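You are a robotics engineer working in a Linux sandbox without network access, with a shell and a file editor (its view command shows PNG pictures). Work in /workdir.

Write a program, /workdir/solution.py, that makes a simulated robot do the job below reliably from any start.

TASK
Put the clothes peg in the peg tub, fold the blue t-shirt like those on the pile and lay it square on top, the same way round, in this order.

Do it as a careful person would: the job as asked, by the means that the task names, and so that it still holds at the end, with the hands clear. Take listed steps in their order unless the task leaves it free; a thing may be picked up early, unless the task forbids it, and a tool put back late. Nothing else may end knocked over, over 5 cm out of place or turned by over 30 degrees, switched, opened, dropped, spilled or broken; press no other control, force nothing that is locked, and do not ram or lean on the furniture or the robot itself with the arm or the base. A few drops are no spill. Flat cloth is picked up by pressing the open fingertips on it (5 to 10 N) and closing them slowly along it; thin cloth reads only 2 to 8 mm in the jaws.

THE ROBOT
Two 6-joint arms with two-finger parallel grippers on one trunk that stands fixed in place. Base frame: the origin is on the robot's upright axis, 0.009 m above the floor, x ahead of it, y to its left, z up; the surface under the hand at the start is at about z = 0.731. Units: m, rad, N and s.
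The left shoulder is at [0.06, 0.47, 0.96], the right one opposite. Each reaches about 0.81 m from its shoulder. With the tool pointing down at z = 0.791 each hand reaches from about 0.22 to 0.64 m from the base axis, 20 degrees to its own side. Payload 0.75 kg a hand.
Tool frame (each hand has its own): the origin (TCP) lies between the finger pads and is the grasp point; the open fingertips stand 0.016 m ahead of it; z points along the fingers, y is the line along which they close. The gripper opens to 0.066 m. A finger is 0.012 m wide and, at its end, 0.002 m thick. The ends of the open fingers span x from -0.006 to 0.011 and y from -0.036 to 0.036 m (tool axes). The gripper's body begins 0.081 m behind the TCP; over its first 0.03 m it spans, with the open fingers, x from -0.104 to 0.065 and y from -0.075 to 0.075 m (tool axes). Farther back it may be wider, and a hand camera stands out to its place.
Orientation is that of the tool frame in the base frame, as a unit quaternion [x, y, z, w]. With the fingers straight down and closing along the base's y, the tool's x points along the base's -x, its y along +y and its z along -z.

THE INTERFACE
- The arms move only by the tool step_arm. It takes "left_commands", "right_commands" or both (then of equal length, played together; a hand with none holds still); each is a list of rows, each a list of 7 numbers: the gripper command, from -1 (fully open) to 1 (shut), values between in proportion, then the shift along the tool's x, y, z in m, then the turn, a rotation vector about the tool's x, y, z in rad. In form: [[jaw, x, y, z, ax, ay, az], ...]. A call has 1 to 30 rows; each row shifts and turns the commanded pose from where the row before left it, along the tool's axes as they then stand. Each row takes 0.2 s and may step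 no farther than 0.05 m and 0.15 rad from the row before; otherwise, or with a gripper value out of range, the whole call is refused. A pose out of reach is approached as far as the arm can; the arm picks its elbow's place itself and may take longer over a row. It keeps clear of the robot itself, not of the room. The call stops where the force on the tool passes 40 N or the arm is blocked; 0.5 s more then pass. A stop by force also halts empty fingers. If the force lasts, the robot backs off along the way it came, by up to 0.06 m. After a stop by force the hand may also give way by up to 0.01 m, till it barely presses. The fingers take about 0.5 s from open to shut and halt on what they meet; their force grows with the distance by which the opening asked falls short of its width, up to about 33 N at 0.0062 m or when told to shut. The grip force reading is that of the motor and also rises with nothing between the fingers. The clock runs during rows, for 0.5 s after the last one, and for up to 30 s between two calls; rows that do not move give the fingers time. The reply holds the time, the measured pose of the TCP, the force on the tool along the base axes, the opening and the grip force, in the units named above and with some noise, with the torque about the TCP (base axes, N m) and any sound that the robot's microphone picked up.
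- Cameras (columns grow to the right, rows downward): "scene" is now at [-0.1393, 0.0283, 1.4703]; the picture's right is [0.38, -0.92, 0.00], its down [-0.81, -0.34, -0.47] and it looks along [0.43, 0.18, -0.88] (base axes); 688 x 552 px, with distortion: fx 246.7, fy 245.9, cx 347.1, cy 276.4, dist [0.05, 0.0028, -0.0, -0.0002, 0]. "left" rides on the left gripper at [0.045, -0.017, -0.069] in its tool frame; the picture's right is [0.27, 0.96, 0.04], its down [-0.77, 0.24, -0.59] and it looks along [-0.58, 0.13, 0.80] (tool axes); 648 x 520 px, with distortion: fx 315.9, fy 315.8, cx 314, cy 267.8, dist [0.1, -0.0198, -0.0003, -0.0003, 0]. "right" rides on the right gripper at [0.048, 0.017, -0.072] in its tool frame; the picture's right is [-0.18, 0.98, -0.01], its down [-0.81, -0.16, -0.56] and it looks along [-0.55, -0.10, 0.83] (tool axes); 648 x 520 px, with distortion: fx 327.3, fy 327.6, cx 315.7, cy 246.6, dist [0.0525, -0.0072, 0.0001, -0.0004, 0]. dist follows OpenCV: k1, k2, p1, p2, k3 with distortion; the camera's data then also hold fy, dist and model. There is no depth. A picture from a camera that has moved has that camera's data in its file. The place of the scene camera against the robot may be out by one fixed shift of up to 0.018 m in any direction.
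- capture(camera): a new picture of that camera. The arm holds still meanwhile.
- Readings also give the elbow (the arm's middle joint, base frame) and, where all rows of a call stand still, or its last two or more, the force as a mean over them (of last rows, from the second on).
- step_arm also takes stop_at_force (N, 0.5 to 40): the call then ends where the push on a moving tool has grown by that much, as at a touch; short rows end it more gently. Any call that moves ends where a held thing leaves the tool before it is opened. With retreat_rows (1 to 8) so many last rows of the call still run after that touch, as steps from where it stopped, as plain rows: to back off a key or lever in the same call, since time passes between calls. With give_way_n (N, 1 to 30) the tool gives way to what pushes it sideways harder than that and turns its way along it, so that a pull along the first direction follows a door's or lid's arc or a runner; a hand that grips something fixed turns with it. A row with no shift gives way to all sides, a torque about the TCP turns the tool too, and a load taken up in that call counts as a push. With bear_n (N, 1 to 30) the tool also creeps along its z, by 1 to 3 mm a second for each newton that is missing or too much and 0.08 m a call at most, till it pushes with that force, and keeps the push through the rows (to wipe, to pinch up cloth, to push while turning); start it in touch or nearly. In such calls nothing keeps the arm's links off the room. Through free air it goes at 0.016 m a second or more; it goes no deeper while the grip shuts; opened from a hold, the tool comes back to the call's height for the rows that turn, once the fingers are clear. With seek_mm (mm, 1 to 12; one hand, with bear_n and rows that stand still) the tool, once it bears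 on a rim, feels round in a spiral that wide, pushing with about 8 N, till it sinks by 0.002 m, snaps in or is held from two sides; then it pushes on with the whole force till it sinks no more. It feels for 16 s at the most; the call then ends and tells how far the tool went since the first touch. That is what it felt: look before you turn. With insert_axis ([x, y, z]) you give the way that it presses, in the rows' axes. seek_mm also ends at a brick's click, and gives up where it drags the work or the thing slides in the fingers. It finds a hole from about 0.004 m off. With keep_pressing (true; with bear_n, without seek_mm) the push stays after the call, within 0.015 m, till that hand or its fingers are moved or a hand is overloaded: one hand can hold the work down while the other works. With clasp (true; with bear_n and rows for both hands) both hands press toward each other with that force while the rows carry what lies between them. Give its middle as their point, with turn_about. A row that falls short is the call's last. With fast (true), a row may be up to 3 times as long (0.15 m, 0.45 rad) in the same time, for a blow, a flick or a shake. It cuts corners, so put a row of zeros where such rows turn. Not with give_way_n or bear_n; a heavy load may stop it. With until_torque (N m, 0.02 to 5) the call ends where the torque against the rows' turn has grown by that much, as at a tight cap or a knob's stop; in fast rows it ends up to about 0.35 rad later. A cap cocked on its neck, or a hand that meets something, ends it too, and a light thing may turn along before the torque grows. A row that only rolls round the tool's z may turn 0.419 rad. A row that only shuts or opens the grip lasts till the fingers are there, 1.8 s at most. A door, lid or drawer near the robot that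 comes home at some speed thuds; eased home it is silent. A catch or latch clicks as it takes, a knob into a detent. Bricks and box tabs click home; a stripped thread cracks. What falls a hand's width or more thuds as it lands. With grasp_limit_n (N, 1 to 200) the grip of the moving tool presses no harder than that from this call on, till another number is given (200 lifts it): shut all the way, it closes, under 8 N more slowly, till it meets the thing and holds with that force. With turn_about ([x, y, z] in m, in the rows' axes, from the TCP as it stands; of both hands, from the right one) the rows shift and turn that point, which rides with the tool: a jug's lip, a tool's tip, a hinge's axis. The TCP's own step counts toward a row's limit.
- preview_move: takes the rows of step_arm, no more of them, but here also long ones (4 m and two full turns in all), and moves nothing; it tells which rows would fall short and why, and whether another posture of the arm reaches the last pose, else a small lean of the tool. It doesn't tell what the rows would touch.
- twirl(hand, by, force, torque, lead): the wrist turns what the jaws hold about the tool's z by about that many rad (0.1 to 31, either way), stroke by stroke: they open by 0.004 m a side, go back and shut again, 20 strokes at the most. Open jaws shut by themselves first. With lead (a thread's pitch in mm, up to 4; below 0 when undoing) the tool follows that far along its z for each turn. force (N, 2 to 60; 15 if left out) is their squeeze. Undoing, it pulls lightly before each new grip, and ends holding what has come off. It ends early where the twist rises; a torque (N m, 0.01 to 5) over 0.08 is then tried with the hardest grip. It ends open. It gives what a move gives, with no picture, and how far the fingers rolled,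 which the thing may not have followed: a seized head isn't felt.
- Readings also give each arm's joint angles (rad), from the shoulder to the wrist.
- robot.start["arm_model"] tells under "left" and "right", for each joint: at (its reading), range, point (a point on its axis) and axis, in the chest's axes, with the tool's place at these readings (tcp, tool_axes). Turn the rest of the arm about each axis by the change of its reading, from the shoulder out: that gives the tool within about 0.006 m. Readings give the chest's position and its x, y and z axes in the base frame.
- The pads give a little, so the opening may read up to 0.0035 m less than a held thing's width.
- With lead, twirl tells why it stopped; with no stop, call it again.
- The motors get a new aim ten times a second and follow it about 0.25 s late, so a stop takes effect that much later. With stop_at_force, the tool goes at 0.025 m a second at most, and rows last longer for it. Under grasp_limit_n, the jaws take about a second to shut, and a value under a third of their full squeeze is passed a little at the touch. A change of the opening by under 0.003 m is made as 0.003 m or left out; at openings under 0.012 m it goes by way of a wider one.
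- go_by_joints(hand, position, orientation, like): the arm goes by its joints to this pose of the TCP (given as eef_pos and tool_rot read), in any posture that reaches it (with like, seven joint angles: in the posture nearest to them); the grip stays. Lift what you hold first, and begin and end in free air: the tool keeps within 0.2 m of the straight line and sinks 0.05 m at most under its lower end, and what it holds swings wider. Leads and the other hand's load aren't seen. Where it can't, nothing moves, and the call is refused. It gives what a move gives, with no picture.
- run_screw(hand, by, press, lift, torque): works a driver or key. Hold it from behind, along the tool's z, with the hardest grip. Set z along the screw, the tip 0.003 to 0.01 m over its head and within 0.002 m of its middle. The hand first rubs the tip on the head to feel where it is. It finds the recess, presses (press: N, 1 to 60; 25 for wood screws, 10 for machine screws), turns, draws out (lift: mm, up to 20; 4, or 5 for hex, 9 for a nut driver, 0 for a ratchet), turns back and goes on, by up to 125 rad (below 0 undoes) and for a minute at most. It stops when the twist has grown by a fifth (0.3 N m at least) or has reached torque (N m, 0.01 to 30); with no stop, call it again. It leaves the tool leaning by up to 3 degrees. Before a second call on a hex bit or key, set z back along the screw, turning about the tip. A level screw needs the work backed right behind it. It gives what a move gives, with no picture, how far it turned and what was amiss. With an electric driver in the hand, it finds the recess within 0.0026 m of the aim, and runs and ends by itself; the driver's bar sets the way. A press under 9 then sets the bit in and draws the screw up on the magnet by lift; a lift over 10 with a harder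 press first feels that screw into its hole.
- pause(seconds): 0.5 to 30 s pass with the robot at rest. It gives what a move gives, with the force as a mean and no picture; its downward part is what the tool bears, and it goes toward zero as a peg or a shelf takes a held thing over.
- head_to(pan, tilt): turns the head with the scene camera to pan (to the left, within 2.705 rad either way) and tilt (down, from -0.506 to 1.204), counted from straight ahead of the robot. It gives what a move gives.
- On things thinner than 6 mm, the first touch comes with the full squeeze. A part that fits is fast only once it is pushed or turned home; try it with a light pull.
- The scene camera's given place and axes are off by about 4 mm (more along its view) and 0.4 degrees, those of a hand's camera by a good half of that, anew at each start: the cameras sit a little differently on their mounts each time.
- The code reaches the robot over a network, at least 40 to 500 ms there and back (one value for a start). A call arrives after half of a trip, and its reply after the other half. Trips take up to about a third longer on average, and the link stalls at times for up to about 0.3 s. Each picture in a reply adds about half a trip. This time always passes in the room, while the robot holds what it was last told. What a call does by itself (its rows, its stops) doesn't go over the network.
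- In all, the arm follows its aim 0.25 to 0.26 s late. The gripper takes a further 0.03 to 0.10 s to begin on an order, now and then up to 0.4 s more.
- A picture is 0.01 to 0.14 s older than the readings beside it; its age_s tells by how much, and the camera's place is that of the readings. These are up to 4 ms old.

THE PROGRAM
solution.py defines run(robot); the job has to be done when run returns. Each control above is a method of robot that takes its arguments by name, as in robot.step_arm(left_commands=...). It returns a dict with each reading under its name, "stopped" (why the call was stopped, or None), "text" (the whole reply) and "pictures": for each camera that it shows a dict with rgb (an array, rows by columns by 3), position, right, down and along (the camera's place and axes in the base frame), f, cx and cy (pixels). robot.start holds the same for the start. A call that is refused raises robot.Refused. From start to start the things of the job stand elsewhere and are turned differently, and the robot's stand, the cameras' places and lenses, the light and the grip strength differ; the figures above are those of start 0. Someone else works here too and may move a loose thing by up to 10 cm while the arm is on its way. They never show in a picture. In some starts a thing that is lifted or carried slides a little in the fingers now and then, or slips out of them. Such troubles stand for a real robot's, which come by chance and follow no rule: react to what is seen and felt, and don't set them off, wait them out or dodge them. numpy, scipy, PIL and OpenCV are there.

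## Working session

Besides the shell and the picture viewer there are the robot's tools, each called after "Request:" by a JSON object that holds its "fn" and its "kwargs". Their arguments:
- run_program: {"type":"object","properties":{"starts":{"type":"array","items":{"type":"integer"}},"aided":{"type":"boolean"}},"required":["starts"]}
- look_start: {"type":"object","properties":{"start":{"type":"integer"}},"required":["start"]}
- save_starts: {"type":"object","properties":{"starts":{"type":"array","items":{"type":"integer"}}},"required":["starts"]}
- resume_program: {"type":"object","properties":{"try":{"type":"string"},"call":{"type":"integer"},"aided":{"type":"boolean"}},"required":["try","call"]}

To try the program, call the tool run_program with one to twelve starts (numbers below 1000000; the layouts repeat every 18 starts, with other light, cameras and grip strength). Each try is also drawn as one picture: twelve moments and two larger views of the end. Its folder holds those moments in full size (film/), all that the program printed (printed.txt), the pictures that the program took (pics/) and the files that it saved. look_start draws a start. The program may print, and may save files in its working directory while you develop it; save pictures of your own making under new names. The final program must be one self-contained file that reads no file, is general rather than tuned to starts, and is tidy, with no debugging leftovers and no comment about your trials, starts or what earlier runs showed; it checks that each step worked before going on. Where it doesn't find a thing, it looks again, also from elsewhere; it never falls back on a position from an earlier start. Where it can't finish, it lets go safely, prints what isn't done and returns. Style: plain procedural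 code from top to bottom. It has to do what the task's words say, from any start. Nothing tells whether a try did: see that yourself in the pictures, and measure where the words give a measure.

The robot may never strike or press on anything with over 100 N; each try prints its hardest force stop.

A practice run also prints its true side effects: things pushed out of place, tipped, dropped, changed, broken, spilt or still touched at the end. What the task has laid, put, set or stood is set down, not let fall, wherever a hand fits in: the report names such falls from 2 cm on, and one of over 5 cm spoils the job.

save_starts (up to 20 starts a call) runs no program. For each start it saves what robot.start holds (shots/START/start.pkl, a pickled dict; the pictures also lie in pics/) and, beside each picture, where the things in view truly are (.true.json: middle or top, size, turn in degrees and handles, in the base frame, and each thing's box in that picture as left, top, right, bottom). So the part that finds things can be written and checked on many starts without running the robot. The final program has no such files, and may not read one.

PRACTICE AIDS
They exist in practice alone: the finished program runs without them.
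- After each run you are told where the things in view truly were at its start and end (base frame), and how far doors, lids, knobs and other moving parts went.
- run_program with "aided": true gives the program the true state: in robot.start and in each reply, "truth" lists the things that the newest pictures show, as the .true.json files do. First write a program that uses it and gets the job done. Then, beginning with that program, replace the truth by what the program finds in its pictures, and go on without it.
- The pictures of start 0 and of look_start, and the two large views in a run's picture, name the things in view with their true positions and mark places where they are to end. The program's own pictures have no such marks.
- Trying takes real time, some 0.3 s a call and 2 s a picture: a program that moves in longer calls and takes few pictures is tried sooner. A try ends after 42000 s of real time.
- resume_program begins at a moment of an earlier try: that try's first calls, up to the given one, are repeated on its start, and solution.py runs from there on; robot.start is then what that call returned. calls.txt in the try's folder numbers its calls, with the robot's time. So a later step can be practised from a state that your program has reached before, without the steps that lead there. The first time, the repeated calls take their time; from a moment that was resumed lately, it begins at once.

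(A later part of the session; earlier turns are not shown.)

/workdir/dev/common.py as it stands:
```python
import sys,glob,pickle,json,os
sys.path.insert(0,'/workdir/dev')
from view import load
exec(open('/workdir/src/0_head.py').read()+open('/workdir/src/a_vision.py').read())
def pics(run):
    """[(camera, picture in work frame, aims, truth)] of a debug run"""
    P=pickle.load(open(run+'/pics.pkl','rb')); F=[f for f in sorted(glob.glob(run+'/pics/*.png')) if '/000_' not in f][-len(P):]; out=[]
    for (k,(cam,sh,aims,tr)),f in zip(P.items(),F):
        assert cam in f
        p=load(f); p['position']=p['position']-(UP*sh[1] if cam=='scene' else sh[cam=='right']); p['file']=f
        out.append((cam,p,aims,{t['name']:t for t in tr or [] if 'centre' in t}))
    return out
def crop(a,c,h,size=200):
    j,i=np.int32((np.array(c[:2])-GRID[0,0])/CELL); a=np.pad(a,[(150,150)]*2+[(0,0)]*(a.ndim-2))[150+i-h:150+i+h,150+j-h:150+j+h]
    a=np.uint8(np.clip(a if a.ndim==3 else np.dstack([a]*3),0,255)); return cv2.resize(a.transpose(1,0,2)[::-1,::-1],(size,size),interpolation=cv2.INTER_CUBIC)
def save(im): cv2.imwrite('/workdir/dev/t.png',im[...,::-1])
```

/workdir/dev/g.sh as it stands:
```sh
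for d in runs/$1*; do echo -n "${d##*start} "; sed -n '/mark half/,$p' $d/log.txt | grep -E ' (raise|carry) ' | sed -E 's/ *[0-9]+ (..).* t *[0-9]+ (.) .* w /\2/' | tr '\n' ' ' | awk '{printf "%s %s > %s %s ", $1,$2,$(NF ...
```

```bash
cd /workdir; python3 dev/m.py 029; bash dev/g.sh 029; cat /tmp/x.py
```

```text
324 R [-79 -92 -97] L [88 94 97] N [-109 -114 -107] F [103  92  97] pr [-41 -12] fill 90 top 53 neck [100, 0] ++-+++
325 R [-78 -86 -92] L [96 98 94] N [-141 -135 -119] F [93 95 95] pr [-45  -4] fill 92 top 50 neck [91, -9] -++-++
326 R [-91 -95 -94] L [88 92 94] N [-102 -104 -100] F [114 100 108] pr [-35 -14] fill 94 top 44 neck [110, 1] +-++-+
328 R [-83 -92 -99] L [105 100  93] N [-129 -122 -113] F [ 95  88 101] pr [-47 -13] fill 90 top 38 neck [99, -12] -+-++-
329 R [-97 -98 -99] L [83 87 86] N [-106 -112 -110] F [104 108 104] pr [-37 -17] fill 94 top 45 neck [104, -15] --+-++
330 R [-87 -93 -94] L [ 89  92 101] N [-89 -99 -99] F [118 113 104] pr [-24 -19] fill 92 top 43 neck [115, 9] ---+-+
332 R [-82 -93 -98] L [91 92 90] N [-109 -108 -104] F [108 105 117] pr [-26  -4] fill 92 top 43 neck [117, -6] +---+-
333 R [-67 -87 -95] L [91 90 86] N [ -99 -114 -128] F [107 104  94] pr [-31 -14] fill 84 top 46 neck [100, -11] ++---+
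334 R [-106 -109 -104] L [77 82 81] N [-149 -129 -128] F [ 98 101  99] pr [-43 -19] fill 88 top 52 neck [94, -25] +++---
338 R [ -98 -106 -105] L [86 92 94] N [-122 -122 -121] F [105  94  99] pr [-44 -12] fill 91 top 55 neck [104, -9] -+++--
339 R [-64 -84 -99] L [97 95 89] N [ -85 -104 -123] F [106 104  95] pr [-18  -6] fill 80 top 59 neck [101, 4] +-+++-
/workdir/runs/029_start341 no lay
mean [ -85  -94  -98   90   92   91 -113 -115 -114  105  100  101  -35  -12
   90   48] 
sd   [12  7  4  7  5  5 19 11 10  7  7  7  9  5  4  6]
324 l6.4 r6.7 > l6.2 r6.4 6/7 10/10 12/12 14/17 14/16 14/16 15/17 
325 l6.2 r6.6 > l6.2 r6.4 6/8 6/6 7/6 8/10 8/9 8/7 9/8 
326 l6.4 r6.7 > l6.3 r6.4 6/9 9/8 12/12 14/15 15/16 15/16 15/17 
328 l6.7 r6.8 > l6.5 r6.7 6/11 5/6 6/8 7/7 7/10 7/8 8/8 
329 l6.2 r6.7 > l4.9 r6.5 6/6 7/6 8/12 7/17 5/7 5/6 6/6 
330 l6.3 r6.7 > l4.8 r6.6 6/10 5/9 6/15 4/25 -2/6 -1/1 2/3 
332 l6.0 r6.8 > l5.6 r6.4 6/4 11/8 14/13 15/17 15/14 16/15 17/15 
333 l6.6 r6.8 > l6.6 r6.6 6/15 7/14 8/16 8/20 7/15 7/11 9/13 
334 l7.6 r7.3 > l7.3 r6.9 6/6 10/11 12/15 13/17 13/17 13/15 14/15 
338 l6.8 r6.8 > l6.6 r6.6 6/10 6/9 6/13 4/15 2/8 3/4 4/6 
339 l7.0 r4.8 > l6.8 r4.6 6/4 10/9 13/13 15/15 15/17 16/18 15/19 
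341 
_g=[1,1,-1,1,1,1,-1,-1,-1,1,-1]; _PB=np.array([np.roll(_g,k) for k in range(11)]+[[-1]*11])
def _var(u):
    lag,bi,hb,hf,rel,al=np.array([.013,.043,0,.028,.032,.005])+u[:6]*[.004,.007,.006,.005,.012,.005]
    return dict(U=u[:6].tolist(),TAUT_LAG=lag,B_IN=bi,RELEASE=rel,SIDE_FOLD_PATH=((-.024,.075,.37,3,4),(-.024,.06,.32,3,4),(al/2-.003,-.035,.225,4,4),(al,-.121,.173,6,12),(al/2-.003,-.046,.135+hb,4,9),(-.007,.02,.072+hb,2,5),(-.007,.059,hf,2,0)))
VARIANTS={s:_var(u) for s,u in zip([324,325,326,328,329,330,332,333,334,338,339,341],_PB)}
```

```bash
cd /workdir; wc -l src/*.py; cat src/0_head.py; cat src/c_peg.py
```

```text
   67 src/0_head.py
  216 src/a_vision.py
  213 src/b_motion.py
  157 src/c_peg.py
  210 src/d_fold.py
   65 src/z_debug.py
  928 total
"""Puts the clothes peg in its tub, folds the blue t-shirt and lays it on the pile."""

import re

import cv2
import numpy as np
from scipy import ndimage, optimize
from scipy.spatial.transform import Rotation

RED, GREEN, BLUE = 0, 1, 2
UP = np.array([0.0, 0.0, 1.0])

CELL = 0.002
GRID = np.stack(np.meshgrid(np.arange(0.10, 0.90, CELL), np.arange(-0.70, 0.70, CELL)), axis=-1)
WORK_AREA = (GRID[..., 0] > 0.22) & (GRID[..., 0] < 0.80) & (np.abs(GRID[..., 1]) < 0.54)

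# Left halves of the things' outlines, as (along, across) in metres.
TUB_OUTLINE = np.array([[-0.0545, 0], [-0.0545, 0.04], [-0.049, 0.0455], [0.049, 0.0455], [0.0545, 0.04], [0.0545, 0]])
PILE_OUTLINE = np.array([[-0.109, 0], [-0.105, 0.07], [-0.095, 0.084], [0.088, 0.09], [0.1, 0.065], [0.11, 0.05],
                         [0.097, 0.028], [0.093, 0]])
SHIRT_OUTLINE = np.array([[0, 0], [0, 0.166], [0.265, 0.166], [0.25, 0.203], [0.34, 0.26], [0.405, 0.15],
                          [0.44, 0.072], [0.455, 0.057], [0.435, 0]])
TUB_HEIGHT, PILE_HEIGHT, PACKET_HEIGHT, CLOTH = 0.04, 0.041, 0.058, 0.003
PRINT_PLACE = (0.27, 0)
ROUGH_TABLE_HEIGHT = 0.74

UPPER_ARM, FOREARM, HAND, FINGERTIP = 0.3058, 0.3, 0.2157, 0.016
MOST_STRETCH, MOST_SHOULDER_PITCH = 0.591, 1.378
JOINT_FRICTION = np.array([0.004, 0.010, 0.010])
FINGERS_DOWN = Rotation.from_quat([0, 1, 0, 0])
WIDE = 0.066
GRIPPER_BODY = np.array([[x, side * y, z] for x, y in ((0.065, 0.075), (-0.03, 0.075), (-0.104, 0.03))
                         for side in (1, -1) for z in (-0.097, -0.136)])
HEAD_POSE = {"pan": 0.0, "tilt": 0.95}

PEG_GRIP_HEIGHT = 0.005
SHARED_SPOT = np.array([0.4, 0.0])
PILE_WORK_SPOT = {"middle": np.array([0.385, -0.13]), "heading": 3}
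PUSH_HEIGHT, PUSH_LEAN, PUSH_REACH, PUSH_CURVE, LONGEST_PUSH = 0.008, 17, 0.665, 70, 0.12
PILE_SIDE_NORMAL, STAND_CLEARANCE = 88, 0.197
WORK_REACH = 0.78
HALF_FOLD, HALF_FOLD_GRIP = 0.205, 0.14
HALF_FOLD_PATH = ((0.225, 0.29), (0.225, 0.235), (0.19, 0.19), (0.14, 0.175), (0.08, 0.13), (0.03, 0.07), (0, 0.02))
A_IN, A_ACROSS, B_IN, B_ACROSS = 0.022, 0.098, 0.036, 0.1
OPENING, TAUT_LAG, RELEASE, ROLL = 0.06, 0.013, 0.03, 0
SIDE_FOLD_PATH = ((-0.02, 0.08, 0.37, 0, 5), (-0.02, 0.065, 0.32, 0, 5), (-0.004, -0.03, 0.225, 0, 5),
                  (-0.004, -0.118, 0.16, 0, 11), (-0.004, -0.04, 0.145, 0, 9), (-0.004, 0.03, 0.08, 0, 5),
                  (-0.004, 0.066, 0.028, 0, 0))


def direction(heading):
    return np.array([np.cos(np.radians(heading)), np.sin(np.radians(heading))])


def heading_of(vector):
    return np.degrees(np.arctan2(vector[1], vector[0]))


def turned(points, heading):
    cos, sin = direction(heading)
    return np.asarray(points) @ np.array([[cos, sin], [-sin, cos]])


def mirrored(half_outline):
    return np.vstack([half_outline, half_outline[::-1] * [1, -1]])


def seek(arms, name, finder):
    """What the finder makes of a scene picture; it looks again from other sides where that is nothing."""
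    found = finder(look(arms))
    for pan, tilt in ((0.35, 1.1), (-0.35, 0.8)):
        if found is None:
            log("    ! looking again for", name)  #DBG
            park(arms)
            arms[0]["robot"].head_to(pan=pan, tilt=tilt)
            found = finder(look(arms))
            arms[0]["robot"].head_to(**HEAD_POSE)
    if found is None:
        raise RuntimeError(f"the {name} was not found")
    return found


def calibrate(arm, arms):
    """Ties the hand's readings to the table by a touch, and to the scene camera by the shirt's print."""
    for _ in range(3):
        scene = look(arms)
        view = top_view(scene, CLOTH)
        mask = shirt_mask(view)
        if mask is None:
            mask = seek(arms, "blue t-shirt", lambda picture: shirt_mask(top_view(picture, CLOTH)))
        spot = find_print(view, mask)
        hover = pose(GRID[mask].mean(0) if spot is None else spot, 0.028, -50 * arm["sign"], 10)
        move([arm], [raised(hover, 0.1), hover], opening=WIDE)
        close_up = capture(arm)
        press([arm], 6)
        error = UP * (fingertips(arm) - 0.002)
        arm["shift"], arm["aim"] = arm["shift"] + error, raised(arm["aim"], -error[2])
        rise([arm], 0.08)
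        area = within(hover, 0.08)
        by_scene = find_print(top_view(scene, CLOTH + error[2] * (arm is arms[1])), area)
        by_hand = find_print(top_view(close_up, CLOTH + error[2]), area)
        log("cal", arm["side"], arm["shift"][2].round(4), by_scene, by_hand)  #DBG
        if by_scene is not None and by_hand is not None and np.linalg.norm(by_hand - by_scene) < 0.035:
            arm["shift"][:2] += by_hand - by_scene
            arm["aim"] = arm["aim"] - [*(by_hand - by_scene), 0, 0, 0, 0]
            return
        park([arm])


# ---------------------------------------------------------------- the peg

def peg_pose(arm, middle, heading, height):
    """A pose across the peg, leaning along it no more than the reach demands."""
    bearing = heading_of(from_shoulder(arm, middle))
    yaw = bearing + (heading - bearing + 90) % 180 - 90
    options = np.array([pose(middle, height, yaw, lean) for lean in range(36)])
    return options[np.argmax(reachable(arm, options))]


def pick_peg(arm, peg, ground):
    """Takes the peg from a surface of this height, by the hand's own camera; tells whether it is held."""
    move([arm], peg_pose(arm, peg["middle"], peg["heading"], 0.11), opening=WIDE)
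    for _ in range(4):
        hover = peg_pose(arm, peg["middle"], peg["heading"], 0.045)
        move([arm], hover)
        peg = find_peg(top_view(capture(arm), ground + 0.012), within(hover, 0.14))
        log("peg", arm["side"], hover.round(3), peg)  #DBG
        if peg is None:
            break
        if np.linalg.norm(peg["middle"] - hover[:2]) < 0.012:
            trim(arm)
            grasp = peg_pose(arm, peg["middle"], peg["heading"], ground + PEG_GRIP_HEIGHT)
            move([arm], [raised(grasp, 0.025), grasp], step=0.015, opening=0.05)
            set_jaws([arm], 0)
            show("peg", [arm])  #DBG
            break
    rise([arm], 0.07)
    show("peg up", [arm])  #DBG
    return 0.006 < reading(arm, "gripper_width") < 0.035


def hand_over_peg(arm, view):
    """Sets the peg down crosswise on a plain spot that both hands reach."""
    room = ndimage.minimum_filter(ndimage.distance_transform_edt(tint(view, BLUE, RED) > 0.12), size=(37, 1)) * CELL
    merit = np.minimum(room, 0.025) - 0.3 * np.linalg.norm(GRID - SHARED_SPOT, axis=-1)
    spot = GRID.reshape(-1, 2)[np.argmax(merit)]
    aim = pose(spot, CLOTH + PEG_GRIP_HEIGHT, -90 * arm["sign"], np.linalg.norm(arm["aim"][4:]))
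    move([arm], [raised(aim, 0.07), raised(aim, 0.02), aim])
    set_jaws([arm], 0.04)
    rise([arm], 0.05)


def fetch_peg(arms, area):
    """Gets the peg into the left hand, by way of the right one where it lies too far off."""
    left, right = arms
    for _ in range(7):
        peg = seek(arms, "clothes peg", lambda picture: find_peg(top_view(picture, 0.012), area, 0.38))
        view = top_view(look(arms), CLOTH)
        cloth = shirt_mask(view)
        arm = left if np.linalg.norm(from_shoulder(left, peg["middle"])) < 0.66 else right
        if pick_peg(arm, peg, 0 if cloth is None else CLOTH * sample(cloth, [peg["middle"]])[0]):
            if arm is left:
                rise([left], 0.07)
                return
            hand_over_peg(right, view)
        park([arm])
    raise RuntimeError("the peg could not be picked up")


def lower_into_tub(arms, tub, offset):
    """Lays the peg that the left hand holds on the floor of the tub, which that hand sees shifted by this offset."""
    left = arms[0]
    for _ in range(6):
        aim = peg_pose(left, tub["middle"] + offset, tub["heading"], PEG_GRIP_HEIGHT + 0.004)
        move([left], raised(aim, 0.145))
        tub = seek(arms, "peg tub", find_tub)
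        log("tub", left["aim"], tub["middle"], offset)  #DBG
        if not holds(left):
            return
        if np.linalg.norm(tub["middle"] + offset - aim[:2]) > 0.006:
            continue
        move([left], raised(aim, TUB_HEIGHT + 0.012))
        trim(left)
        free = reading(left, "ft_force")[2]
        move([left], raised(aim, TUB_HEIGHT - 0.016), step=0.01)
        show("rim", [left], free)  #DBG
        if reading(left, "ft_force")[2] - free < 4:
            move([left], aim, step=0.012)
            show("in tub", [left])  #DBG
            set_jaws([left], reading(left, "gripper_width") + 0.014)
            rise([left], 0.06)
            return
        rise([left], 0.1)
    raise RuntimeError("the peg could not be lowered into the tub")


def look_into_tub(arms, tub):
    """The tub, how far from there the left hand's camera sees it, and whether the peg lies in it."""
    left = arms[0]
    hover = peg_pose(left, tub["middle"], tub["heading"], 0.09)
    move([left], [raised(hover, 0.07), hover - [*(0.022 * direction(hover[3])), 0, 0, 0, 0]], opening=WIDE)
    picture = capture(left)
    rise([left], 0.07)
    park([left])
    tub = seek(arms, "peg tub", find_tub)
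    close_up = find_tub(picture, within(hover, 0.06), 0)
    if close_up is None or np.linalg.norm(close_up["middle"] - tub["middle"]) > 0.025:
        close_up = tub
    peg = find_peg(top_view(picture, 0.015), within(hover, 0.06))
    log("inside", peg and mm(peg["middle"] - close_up["middle"]), mm(close_up["middle"] - tub["middle"]))  #DBG
    inside = peg is not None and np.abs(turned(peg["middle"] - close_up["middle"], -tub["heading"])).max() < 0.032
    return tub, close_up["middle"] - tub["middle"], inside


def put_peg_in_tub(arms):
    tub, offset, inside = look_into_tub(arms, seek(arms, "peg tub", find_tub))
    for _ in range(4):
        fetch_peg(arms, WORK_AREA & ~within(tub["middle"], 0.05))
        lower_into_tub(arms, tub, offset)
        tub, offset, inside = look_into_tub(arms, {"middle": arms[0]["aim"][:2], "heading": arms[0]["aim"][3]})
        if inside:
            return
    raise RuntimeError("the peg could not be put in the tub")
```

View /workdir/dev/t.png

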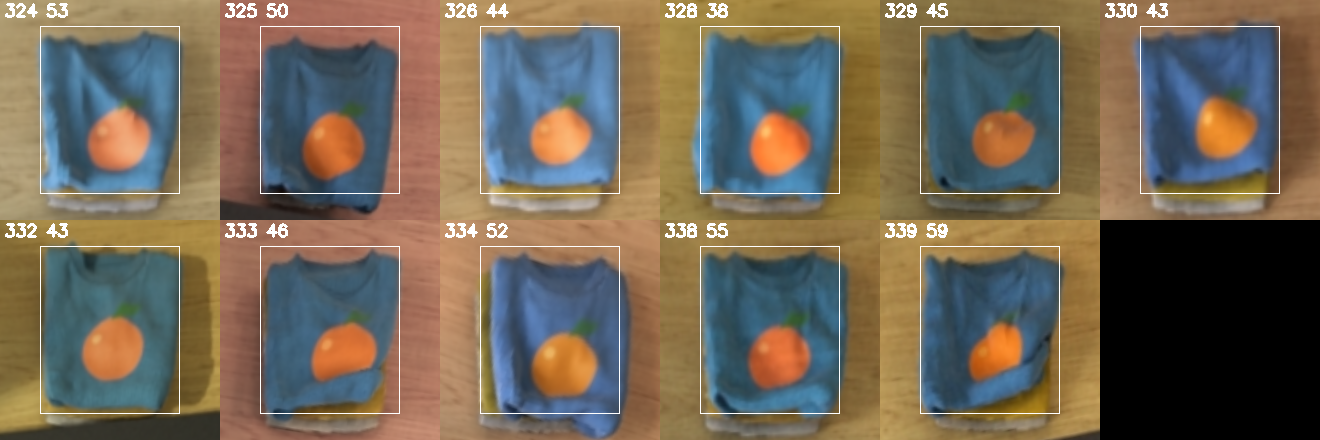

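```bash
cd /workdir; cat src/a_vision.py; cat src/b_motion.py
```

```text
# ---------------------------------------------------------------- seeing

def top_view(picture, height):
    """The picture redrawn on the level plane at this height; columns run along x, rows along y."""
    rays = np.dstack([GRID, np.full(GRID.shape[:2], height)]) - picture["position"]
    depth = np.maximum(rays @ picture["along"], 1e-3)
    x, y = rays @ picture["right"] / depth, rays @ picture["down"] / depth
    radius2 = np.minimum(x * x + y * y, 3.5)
    gain = 1 + picture["dist"][0] * radius2 + picture["dist"][1] * radius2 ** 2
    columns = np.float32(x * gain * picture["f"] + picture["cx"])
    rows = np.float32(y * gain * picture["fy"] + picture["cy"])
    rgb = cv2.GaussianBlur(np.float32(picture["rgb"]), (0, 0), 0.5)
    return cv2.remap(rgb, columns, rows, cv2.INTER_LINEAR) + 1


def tint(view, more, less):
    """How far one colour channel outweighs another, from -1 to 1, whatever the brightness."""
    return (view[..., more] - view[..., less]) / (view[..., more] + view[..., less])


def sample(image, points):
    """Values of a top view's map at points in metres."""
    cells = (np.asarray(points) - GRID[0, 0]) / CELL
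    return ndimage.map_coordinates(np.float32(image), [cells[..., 1], cells[..., 0]], order=1, mode="nearest")


def within(point, radius):
    return np.linalg.norm(GRID - point[:2], axis=-1) < radius


def largest(mask):
    labels, count = ndimage.label(mask)
    return labels == 1 + np.argmax(np.bincount(labels.ravel())[1:]) if count else mask


def table_colour(view):
    bare = WORK_AREA & (tint(view, BLUE, RED) < -0.05) & (view.sum(-1) > 120)
    return np.median(view[bare], axis=0)


def shirt_mask(view):
    """Where the blue shirt lies, with its print."""
    blueness = tint(view, BLUE, RED)
    core = largest(ndimage.binary_opening((blueness > 0.12) & (view[..., BLUE] > 45), iterations=2))
    if core.sum() * CELL ** 2 < 0.008:
        return None
    half_covered = tint(np.median(view[core], axis=0) + table_colour(view), BLUE, RED)
    mask = ndimage.binary_dilation(core, iterations=3) & (blueness > half_covered)
    return ndimage.binary_fill_holes(mask)


def find_print(view, area):
    """The middle of the shirt's round orange print, from its border with the blue."""
    blueness = tint(view, BLUE, RED)
    orange = (blueness < -0.2) & (tint(view, RED, GREEN) > 0.1) & (view[..., RED] > 50) & area
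    orange = largest(ndimage.binary_opening(orange, iterations=2))
    rim = orange & ~ndimage.binary_erosion(orange) & ndimage.binary_dilation(blueness > 0.15, iterations=5)
    points = GRID[rim]
    if len(points) < 45:
        return None
    fit = optimize.least_squares(lambda c: np.linalg.norm(points - c[:2], axis=1) - c[2],
                                 [*points.mean(0), 0.04], loss="cauchy", f_scale=0.0015)
    return fit.x[:2] if 0.03 < fit.x[2] < 0.05 and np.median(np.abs(fit.fun)) < 0.002 else None


def on_shirt(shirt, points):
    """Table places of points given from the hem's middle: toward the collar, and to the left of that."""
    return shirt["hem"] + turned(np.asarray(points) * shirt["scale"], shirt["heading"])


def halved_outline():
    return np.array([[HALF_FOLD + 0.006, 0], [HALF_FOLD + 0.006, 0.16], [0.25, 0.166], [0.265, 0.2], [0.31, 0.21],
                     [0.36, 0.166], [2 * HALF_FOLD, 0.164], [2 * HALF_FOLD, 0.135], *SHIRT_OUTLINE[-3:]])


def find_shirt(picture, half_outline):
    """Fits the outline of the flat or the halved t-shirt to the blue area."""
    mask = shirt_mask(top_view(picture, CLOTH))
    if mask is None:
        return None
    outside = (ndimage.distance_transform_edt(~mask) - ndimage.distance_transform_edt(mask)) * CELL
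    corners = mirrored(half_outline)
    outline = np.vstack([np.linspace(a, b, int(np.linalg.norm(b - a) / 0.01) + 1, endpoint=False)
                         for a, b in zip(corners, corners[1:])])

    def as_shirt(values):
        return {"hem": values[:2], "heading": values[2], "scale": values[3], "mask": mask, "outside": outside}

    def gaps(values):
        return np.append(sample(outside, on_shirt(as_shirt(values), outline)), 0.1 * (values[3] - 1))

    middle, units, fits = GRID[mask].mean(0), np.array([1, 1, 300, 3]), []
    along = (corners[:, 0].min() + corners[:, 0].max()) / 2 - 0.005
    for headings in np.arange(-44, 316, 4).reshape(6, -1):
        values = min((np.array([*(middle - along * direction(heading)), heading, 1]) for heading in headings),
                     key=lambda guess: np.abs(gaps(guess)).sum())
        for tolerance in (0.01, 0.003):
            fit = optimize.least_squares(lambda change: gaps(values + (change - 1) * units), np.ones(4),
                                         loss="cauchy", f_scale=tolerance, diff_step=5e-4, x_scale=0.01, max_nfev=30)
            values = values + (fit.x - 1) * units
        fits.append({**as_shirt(values), "match": np.mean(np.abs(fit.fun) < 0.006)})
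    return max(fits, key=lambda shirt: shirt["match"])


def find_peg(view, area, sharpness=0.6):
    """A thin red thing of a peg's length: its middle and the heading of its long side."""
    unseen = ndimage.binary_dilation(view.max(-1) <= 1)
    redness = np.where(unseen, 1, np.maximum(tint(view, RED, GREEN), -0.05) * (view[..., RED] > 40))
    redness = cv2.morphologyEx(redness, cv2.MORPH_TOPHAT, cv2.getStructuringElement(cv2.MORPH_ELLIPSE, (19, 19)))
    redness[unseen] = 0
    found = []
    for _ in range(5):
        peak = np.argmax(cv2.blur(redness, (3, 3)) * area)
        level, around = redness.flat[peak], within(GRID.reshape(-1, 2)[peak], 0.09)
        if level < 0.15:
            break
        labels, _ = ndimage.label(ndimage.binary_closing((redness > sharpness * level) & around, iterations=3))
        blob = labels == labels.flat[peak]
        area = area & ~ndimage.binary_dilation(blob, iterations=3)
        if blob.sum() < 100:
            continue
        heading = (heading_of(np.linalg.eigh(np.cov(GRID[blob].T))[1][:, 1]) + 90) % 180 - 90
        low, high = np.percentile(turned(GRID[blob], -heading), [0.5, 99.5], axis=0)
        length, width = high - low
        if 0.05 < length < 0.1 and 0.01 < width < 0.5 * length:
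            found.append((level - 10 * abs(length - 0.072), heading, turned((low + high) / 2, heading)))
    if not found:
        return None
    _, heading, middle = max(found, key=lambda entry: entry[0])
    return {"middle": middle, "heading": heading}


def draw_template(outline, foot_shift, wall_level):
    """How a thing shows in a top view at the height of its top, with the walls that face the camera."""
    half = int((np.linalg.norm(outline, axis=1).max() + np.linalg.norm(foot_shift) + 0.015) / CELL)
    top, foot = (np.int32(np.round(4 * (points / CELL + half) + 1.5)) for points in (outline, outline + foot_shift))
    fine = np.zeros((8 * half + 4, 8 * half + 4), np.float32)
    cv2.fillConvexPoly(fine, cv2.convexHull(np.vstack([top, foot])), wall_level)
    cv2.fillPoly(fine, [top], 1.0)
    template = cv2.resize(fine, None, fx=0.25, fy=0.25, interpolation=cv2.INTER_AREA)
    weight = cv2.dilate(np.float32(template > 0), cv2.getStructuringElement(cv2.MORPH_ELLIPSE, (15, 15)))
    return cv2.GaussianBlur(template, (0, 0), 1), weight


def find_shape(score, area, half_outline, headings, lens, wall_height=0.0, wall_level=0.0):
    """Where an outline best explains a score map; lens is the camera's place, its z counted from the thing's top."""
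    outline = mirrored(half_outline)
    length, width = np.ptp(outline, axis=0)
    inner, outer = (cv2.blur(score, (int(side / CELL),) * 2) for side in (0.8 * width, 1.7 * length))
    blobs = (inner - outer) * area
    padded = cv2.copyMakeBorder(score, 150, 150, 150, 150, cv2.BORDER_REPLICATE)

    def match(near, heading, scale, reach):
        foot_shift = (lens[:2] - near) * wall_height / (lens[2] + wall_height)
        template, weight = draw_template(turned(outline * scale, heading), foot_shift, wall_level)
        column, row = np.int32(np.round((near - GRID[0, 0]) / CELL)) + 150
        span = len(template) // 2 + reach
        window = padded[row - span:row + span + 1, column - span:column + span + 1]
        result = cv2.matchTemplate(window, template, cv2.TM_CCOEFF_NORMED, mask=weight)
        _, quality, _, cell = cv2.minMaxLoc(np.where(np.abs(result) <= 1, result, 0))
        middle = GRID[0, 0] + CELL * (np.array([column, row]) - 150 + cell - reach)
        return {"match": quality, "middle": middle, "heading": heading, "scale": scale}

    def best(shapes):
        return max(shapes, key=lambda shape: shape["match"])

    shapes = []
    for _ in range(3):
        near = GRID.reshape(-1, 2)[np.argmax(blobs)]
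        blobs = blobs * ~within(near, width)
        shapes += [match(near, heading, (1, 1), 15) for heading in headings]
    shape = best(shapes)
    for step in (3, 1):
        shape = best(match(shape["middle"], shape["heading"] + step * k, shape["scale"], 3) for k in range(-3, 4))
        shape = best(match(shape["middle"], shape["heading"], (along, across), 3)
                     for along in (0.96, 1, 1.04) for across in (0.96, 1, 1.04))
    return shape if shape["match"] > 0.7 else None


def find_tub(picture, area=WORK_AREA, wall_height=TUB_HEIGHT):
    view = top_view(picture, TUB_HEIGHT)
    blueness = tint(view, BLUE, RED)
    paleness = np.clip(blueness - tint(table_colour(view), BLUE, RED), -0.03, 0.35)
    dark = view.sum(-1) < 0.33 * table_colour(view).sum()
    paleness[dark | ndimage.binary_dilation(blueness > 0.15, iterations=4)] = 0
    red = ndimage.binary_dilation(tint(view, RED, GREEN) > tint(table_colour(view), RED, GREEN) + 0.08, iterations=4)
    paleness[red] = ndimage.grey_closing(paleness, size=19)[red]
    lens = picture["position"] - UP * TUB_HEIGHT
    return find_shape(paleness, area, TUB_OUTLINE, range(-90, 90, 10), lens, wall_height, 0.55)


def find_pile(picture):
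    """The pile's yellow top shirt; its heading points to the collar."""
    view = top_view(picture, PILE_HEIGHT - 0.006)
    yellowness = np.clip(tint(view, GREEN, BLUE) - tint(table_colour(view), GREEN, BLUE), 0, 0.5)
    return find_shape(yellowness, WORK_AREA, PILE_OUTLINE, range(-180, 180, 6), picture["position"])



def find_packet(picture):
    """Where the folded blue shirt lies on top of the pile."""
    mask = shirt_mask(top_view(picture, PACKET_HEIGHT))
    if mask is None:
        return None
    return cv2.fillConvexPoly(np.uint8(mask), cv2.convexHull(cv2.findNonZero(np.uint8(mask))), 1) > 0


def find_covered_pile(picture, pile, packet):
    """Where the pile lies now, from how the folded shirt on it has moved since both were seen."""
    moved = find_packet(picture)
    if moved is None:
        return None
    before, now = GRID[packet].mean(0), GRID[moved].mean(0)
    turn = max(range(-40, 41), key=lambda angle: sample(moved, now + turned(GRID[packet] - before, angle)).sum())
    return {"middle": now + turned(pile["middle"] - before, turn), "heading": pile["heading"] + turn}

# ---------------------------------------------------------------- moving
# A pose is [x, y, z, yaw, lean_x, lean_y]: the middle of the fingertips as the scene camera places it, with z
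# counted from the table, then the hand's turn about the vertical and the lean of its fingers in degrees.

def pose(point, height, yaw=0.0, lean=0.0):
    return np.array([point[0], point[1], height, yaw, *(lean * direction(yaw))])


def raised(aim, by):
    return aim + [0, 0, by, 0, 0, 0]


def rotation_of(aim):
    lean = Rotation.from_rotvec(np.radians([aim[5], -aim[4], 0]))
    return lean * Rotation.from_rotvec(np.radians([0, 0, aim[3]])) * FINGERS_DOWN


def from_shoulder(arm, point):
    return point[:2] + arm["shift"][:2] - arm["shoulder"][:2]


def wrist_of(arm, aims):
    """The wrist's place, counted from the shoulder."""
    lean = np.radians(aims[..., 4:])
    angle = np.linalg.norm(lean, axis=-1, keepdims=True)
    fingers = np.concatenate([lean * np.sinc(angle / np.pi), -np.cos(angle)], axis=-1)
    return aims[..., :3] + arm["shift"] - HAND * fingers - arm["shoulder"]


def joint_angles(wrist):
    """The arm's swing, the upper arm's pitch from the vertical and the elbow's bend."""
    span = np.linalg.norm(wrist, axis=-1)
    at_shoulder = np.arccos(np.clip((UPPER_ARM ** 2 + span ** 2 - FOREARM ** 2) / (2 * UPPER_ARM * span), -1, 1))
    at_elbow = np.arccos(np.clip((UPPER_ARM ** 2 + FOREARM ** 2 - span ** 2) / (2 * UPPER_ARM * FOREARM), -1, 1))
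    swing = np.arctan2(wrist[..., 1], wrist[..., 0])
    return np.stack([swing, np.arccos(wrist[..., 2] / span) - at_shoulder, np.pi - at_elbow], axis=-1)


def reachable(arm, aims):
    wrist = wrist_of(arm, aims)
    return (np.linalg.norm(wrist, axis=-1) < MOST_STRETCH) & (joint_angles(wrist)[..., 1] < MOST_SHOULDER_PITCH)


def into_reach(arm, aim):
    """The pose, leaning away from the shoulder as far as the reach demands, and drawn in if that is not enough."""
    outward = direction(heading_of(from_shoulder(arm, aim)))
    options = aim + np.outer(np.arange(0, 85, 0.5), [0, 0, 0, 0, *outward])
    for _ in range(100):
        if reachable(arm, options).any():
            return options[np.argmax(reachable(arm, options))]
        options[:, :2] -= 0.003 * outward
        if _ == 2: log("    ! drawn in", arm["side"], aim.round(3))  #DBG
    return aim


def command_for(arm, aim):
    """The TCP pose to ask for, so that the soft joints come to rest at this pose and press as wanted."""
    aim = into_reach(arm, aim)
    rotation, tip, wrist = rotation_of(aim), aim[:3] + arm["shift"] - arm["shoulder"], wrist_of(arm, aim)
    angles = joint_angles(wrist)
    arm["slack"] = np.clip(arm["slack"] + (angles - arm.get("angles", angles)) / 0.008, -1, 1)
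    arm["angles"] = angles
    outward = np.array([np.cos(angles[0]), np.sin(angles[0]), 0])
    sideways = np.cross(UP, outward)
    elbow = UPPER_ARM * (np.sin(angles[1]) * outward + np.cos(angles[1]) * UP)
    upper_lever, fore_lever = elbow @ outward, (wrist - elbow) @ outward
    extra = JOINT_FRICTION * arm["slack"] - [0, 0.048 * upper_lever + 0.04 * fore_lever, 0.048 * fore_lever]
    extra += arm["push"] * np.array([0, tip @ outward / 265, (tip - elbow) @ outward / 227])
    position = tip - rotation.apply(UP * FINGERTIP)
    for pivot, vector in ((wrist, np.cross(UP, tip - wrist) * arm["push"] / 100), (elbow, sideways * extra[2]),
                          (0, sideways * extra[1] + UP * extra[0])):
        turn = Rotation.from_rotvec(vector)
        position, rotation = pivot + turn.apply(position - pivot), turn * rotation
    return position + arm["shoulder"], rotation


def reading(arm, name):
    return np.array(arm["reply"][f"{arm['side']}_{name}"])


def tool_pose(arm):
    return reading(arm, "eef_pos"), Rotation.from_quat(reading(arm, "tool_rot"))


def fingertips(arm):
    position, rotation = tool_pose(arm)
    return position + rotation.apply(UP * FINGERTIP) - arm["shift"]


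def holds(arm):
    return reading(arm, "gripper_width") > 0.0008


def new_arm(robot, side):
    sign = 1 if side == "left" else -1
    arm = {"robot": robot, "side": side, "sign": sign, "shoulder": np.array([0.06, 0.47 * sign, 0.96]),
           "shift": UP * ROUGH_TABLE_HEIGHT, "reply": robot.start, "opening": WIDE, "slack": 0, "push": 0, "twist": 0}
    arm["aim"] = np.append(fingertips(arm), [0, 0, 0])
    arm["command"] = command_for(arm, arm["aim"])[0], FINGERS_DOWN
    return arm


def rows_to(arms, aims):
    """The rows, as many for each hand, that take the commanded poses on to these aims."""
    goals = [command_for(arm, aim) for arm, aim in zip(arms, aims)]
    shifts = [goal[0] - arm["command"][0] for arm, goal in zip(arms, goals)]
    turns = [(arm["command"][1].inv() * goal[1]).as_rotvec() for arm, goal in zip(arms, goals)]
    count = 1 + int(max(np.linalg.norm(shifts, axis=1).max() / 0.0495, np.linalg.norm(turns, axis=1).max() / 0.149))
    rows = []
    for arm, goal, shift, turn in zip(arms, goals, shifts, turns):
        axes = arm["command"][1] * Rotation.from_rotvec(np.outer(np.arange(count) / count, turn))
        jaw = float(np.clip(1 - 2 * arm["opening"] / WIDE, -1, 1))
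        rows.append([[jaw, *step, *(turn / count).tolist()] for step in axes.inv().apply(shift / count).tolist()])
        arm["command"] = goal
    return list(zip(*rows))


def move(arms, path, step=0.04, opening=None, **guard):
    """Takes the hands along a path with a pose for each in every entry; tells whether the guard let them finish."""
    aims, last = [], np.array([arm["aim"] for arm in arms])
    for goal in np.reshape(path, (-1, len(arms), 6)):
        change = goal - last
        count = max(np.linalg.norm(change[:, :3], axis=1).max() / step, np.linalg.norm(change[:, 3:], axis=1).max() / 7)
        aims += list(np.linspace(last, goal, int(count) + 2)[1:])
        last = goal
    for arm in arms:
        arm["opening"] = arm["opening"] if opening is None else opening
    done, setbacks = 0, 0
    while done < len(aims):
        rows, reached = [], []
        while done < len(aims) and len(rows) < 24:
            new_rows = rows_to(arms, aims[done])
            done += 1
            rows, reached = rows + new_rows, reached + [done] * len(new_rows)
        commands = {f"{arm['side']}_commands": [row[k] for row in rows[:30]] for k, arm in enumerate(arms)}
        reply = arms[0]["robot"].step_arm(**commands, **guard)
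        cut_short = re.search(r"(stopped in|out of reach.*?) row (\d+)", reply["text"])
        if cut_short:
            done, setbacks = reached[max(0, min(int(cut_short[2]), len(rows)) - 1)], setbacks + 1
        for arm, aim in zip(arms, aims[done - 1]):
            arm["reply"], arm["aim"] = reply, aim
            if reply["stopped"]:
                arm["command"] = tool_pose(arm)
            elif cut_short or len(rows) > 30:
                arm["command"] = command_for(arm, aim)
                trim(arm, 1.0)
        note(arms, reply)  #DBG
        if guard and reply["stopped"]:
            return False
        if setbacks > 6 or re.search("force on the tool passed|was blocked", reply["text"]):
            raise RuntimeError("an arm could not go its way")
    return True


def trim(arm, turn_share=0.3):
    """Makes the next move good for what the hand now lacks of its aim."""
    aim = into_reach(arm, arm["aim"])
    turn = Rotation.from_rotvec((tool_pose(arm)[1] * rotation_of(aim).inv()).as_rotvec() * turn_share)
    arm["command"] = arm["command"][0] + fingertips(arm) - aim[:3], turn * arm["command"][1]


def set_jaws(arms, opening):
    move(arms, [arm["aim"] for arm in arms], opening=opening)


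def rise(arms, by):
    for arm in arms:
        arm["push"] = 0
    move(arms, [raised(arm["aim"], by) for arm in arms])


def press(arms, force):
    """Lowers the hovering hands, and rolls them, until both fingertips of each share about this force."""
    for arm in arms:
        free_force, free_moment = np.clip(reading(arm, "ft_force")[2], -1, 3), reading(arm, "moment")
        trim(arm)
        arm["push"], yaw, gain, roll = 0.7 * force, arm["aim"][3], 1.2, 0
        move([arm], raised(arm["aim"], 0.008 - arm["aim"][2]), step=0.01)
        trace = []  #DBG
        for _ in range(16):
            load = reading(arm, "ft_force")[2] - free_force
            uneven = (reading(arm, "moment") - free_moment)[:2] @ direction(yaw) / (max(load, 8) * arm["opening"] / 2)
            gain *= 0.5 if roll * uneven < 0 else 1
            roll = gain * np.sign(uneven) if load > 3 and abs(uneven) > 0.45 else 0
            sink = 0.003 if load < 0.4 * force else 0.0015 if load < 0.8 * force else 0
            if load > 3: trace.append("%.0f/%.1f" % (load, uneven))  #DBG
            if not roll and not sink:
                break
            move([arm], arm["aim"] + [0, 0, -sink, 0, *(roll * direction(yaw + 90))])
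        show("press", [arm], *trace)  #DBG
        if load < 0.4 * force:
            raise RuntimeError("the fingers did not find the table")


def park(arms):
    """Takes the hands up and out of the scene camera's view."""
    homes = [pose((0.36, 0.51 * arm["sign"]), 0.25) for arm in arms]
    ways = [0.75 * arm["aim"] + 0.25 * home for arm, home in zip(arms, homes)]
    move(arms, [[raised(way, max(0, 0.2 - way[2])) for way in ways], homes], step=0.047)


def capture(arm):
    """A picture from the hand's camera, placed in the frame of the poses."""
    picture = arm["robot"].capture(camera=arm["side"])["pictures"][arm["side"]]
    return {**picture, "position": picture["position"] - arm["shift"]}


def look(arms):
    """A picture from the scene camera, placed in the frame of the poses."""
    picture = arms[0]["robot"].capture(camera="scene")["pictures"]["scene"]
    return {**picture, "position": picture["position"] - UP * arms[1]["shift"]}
```

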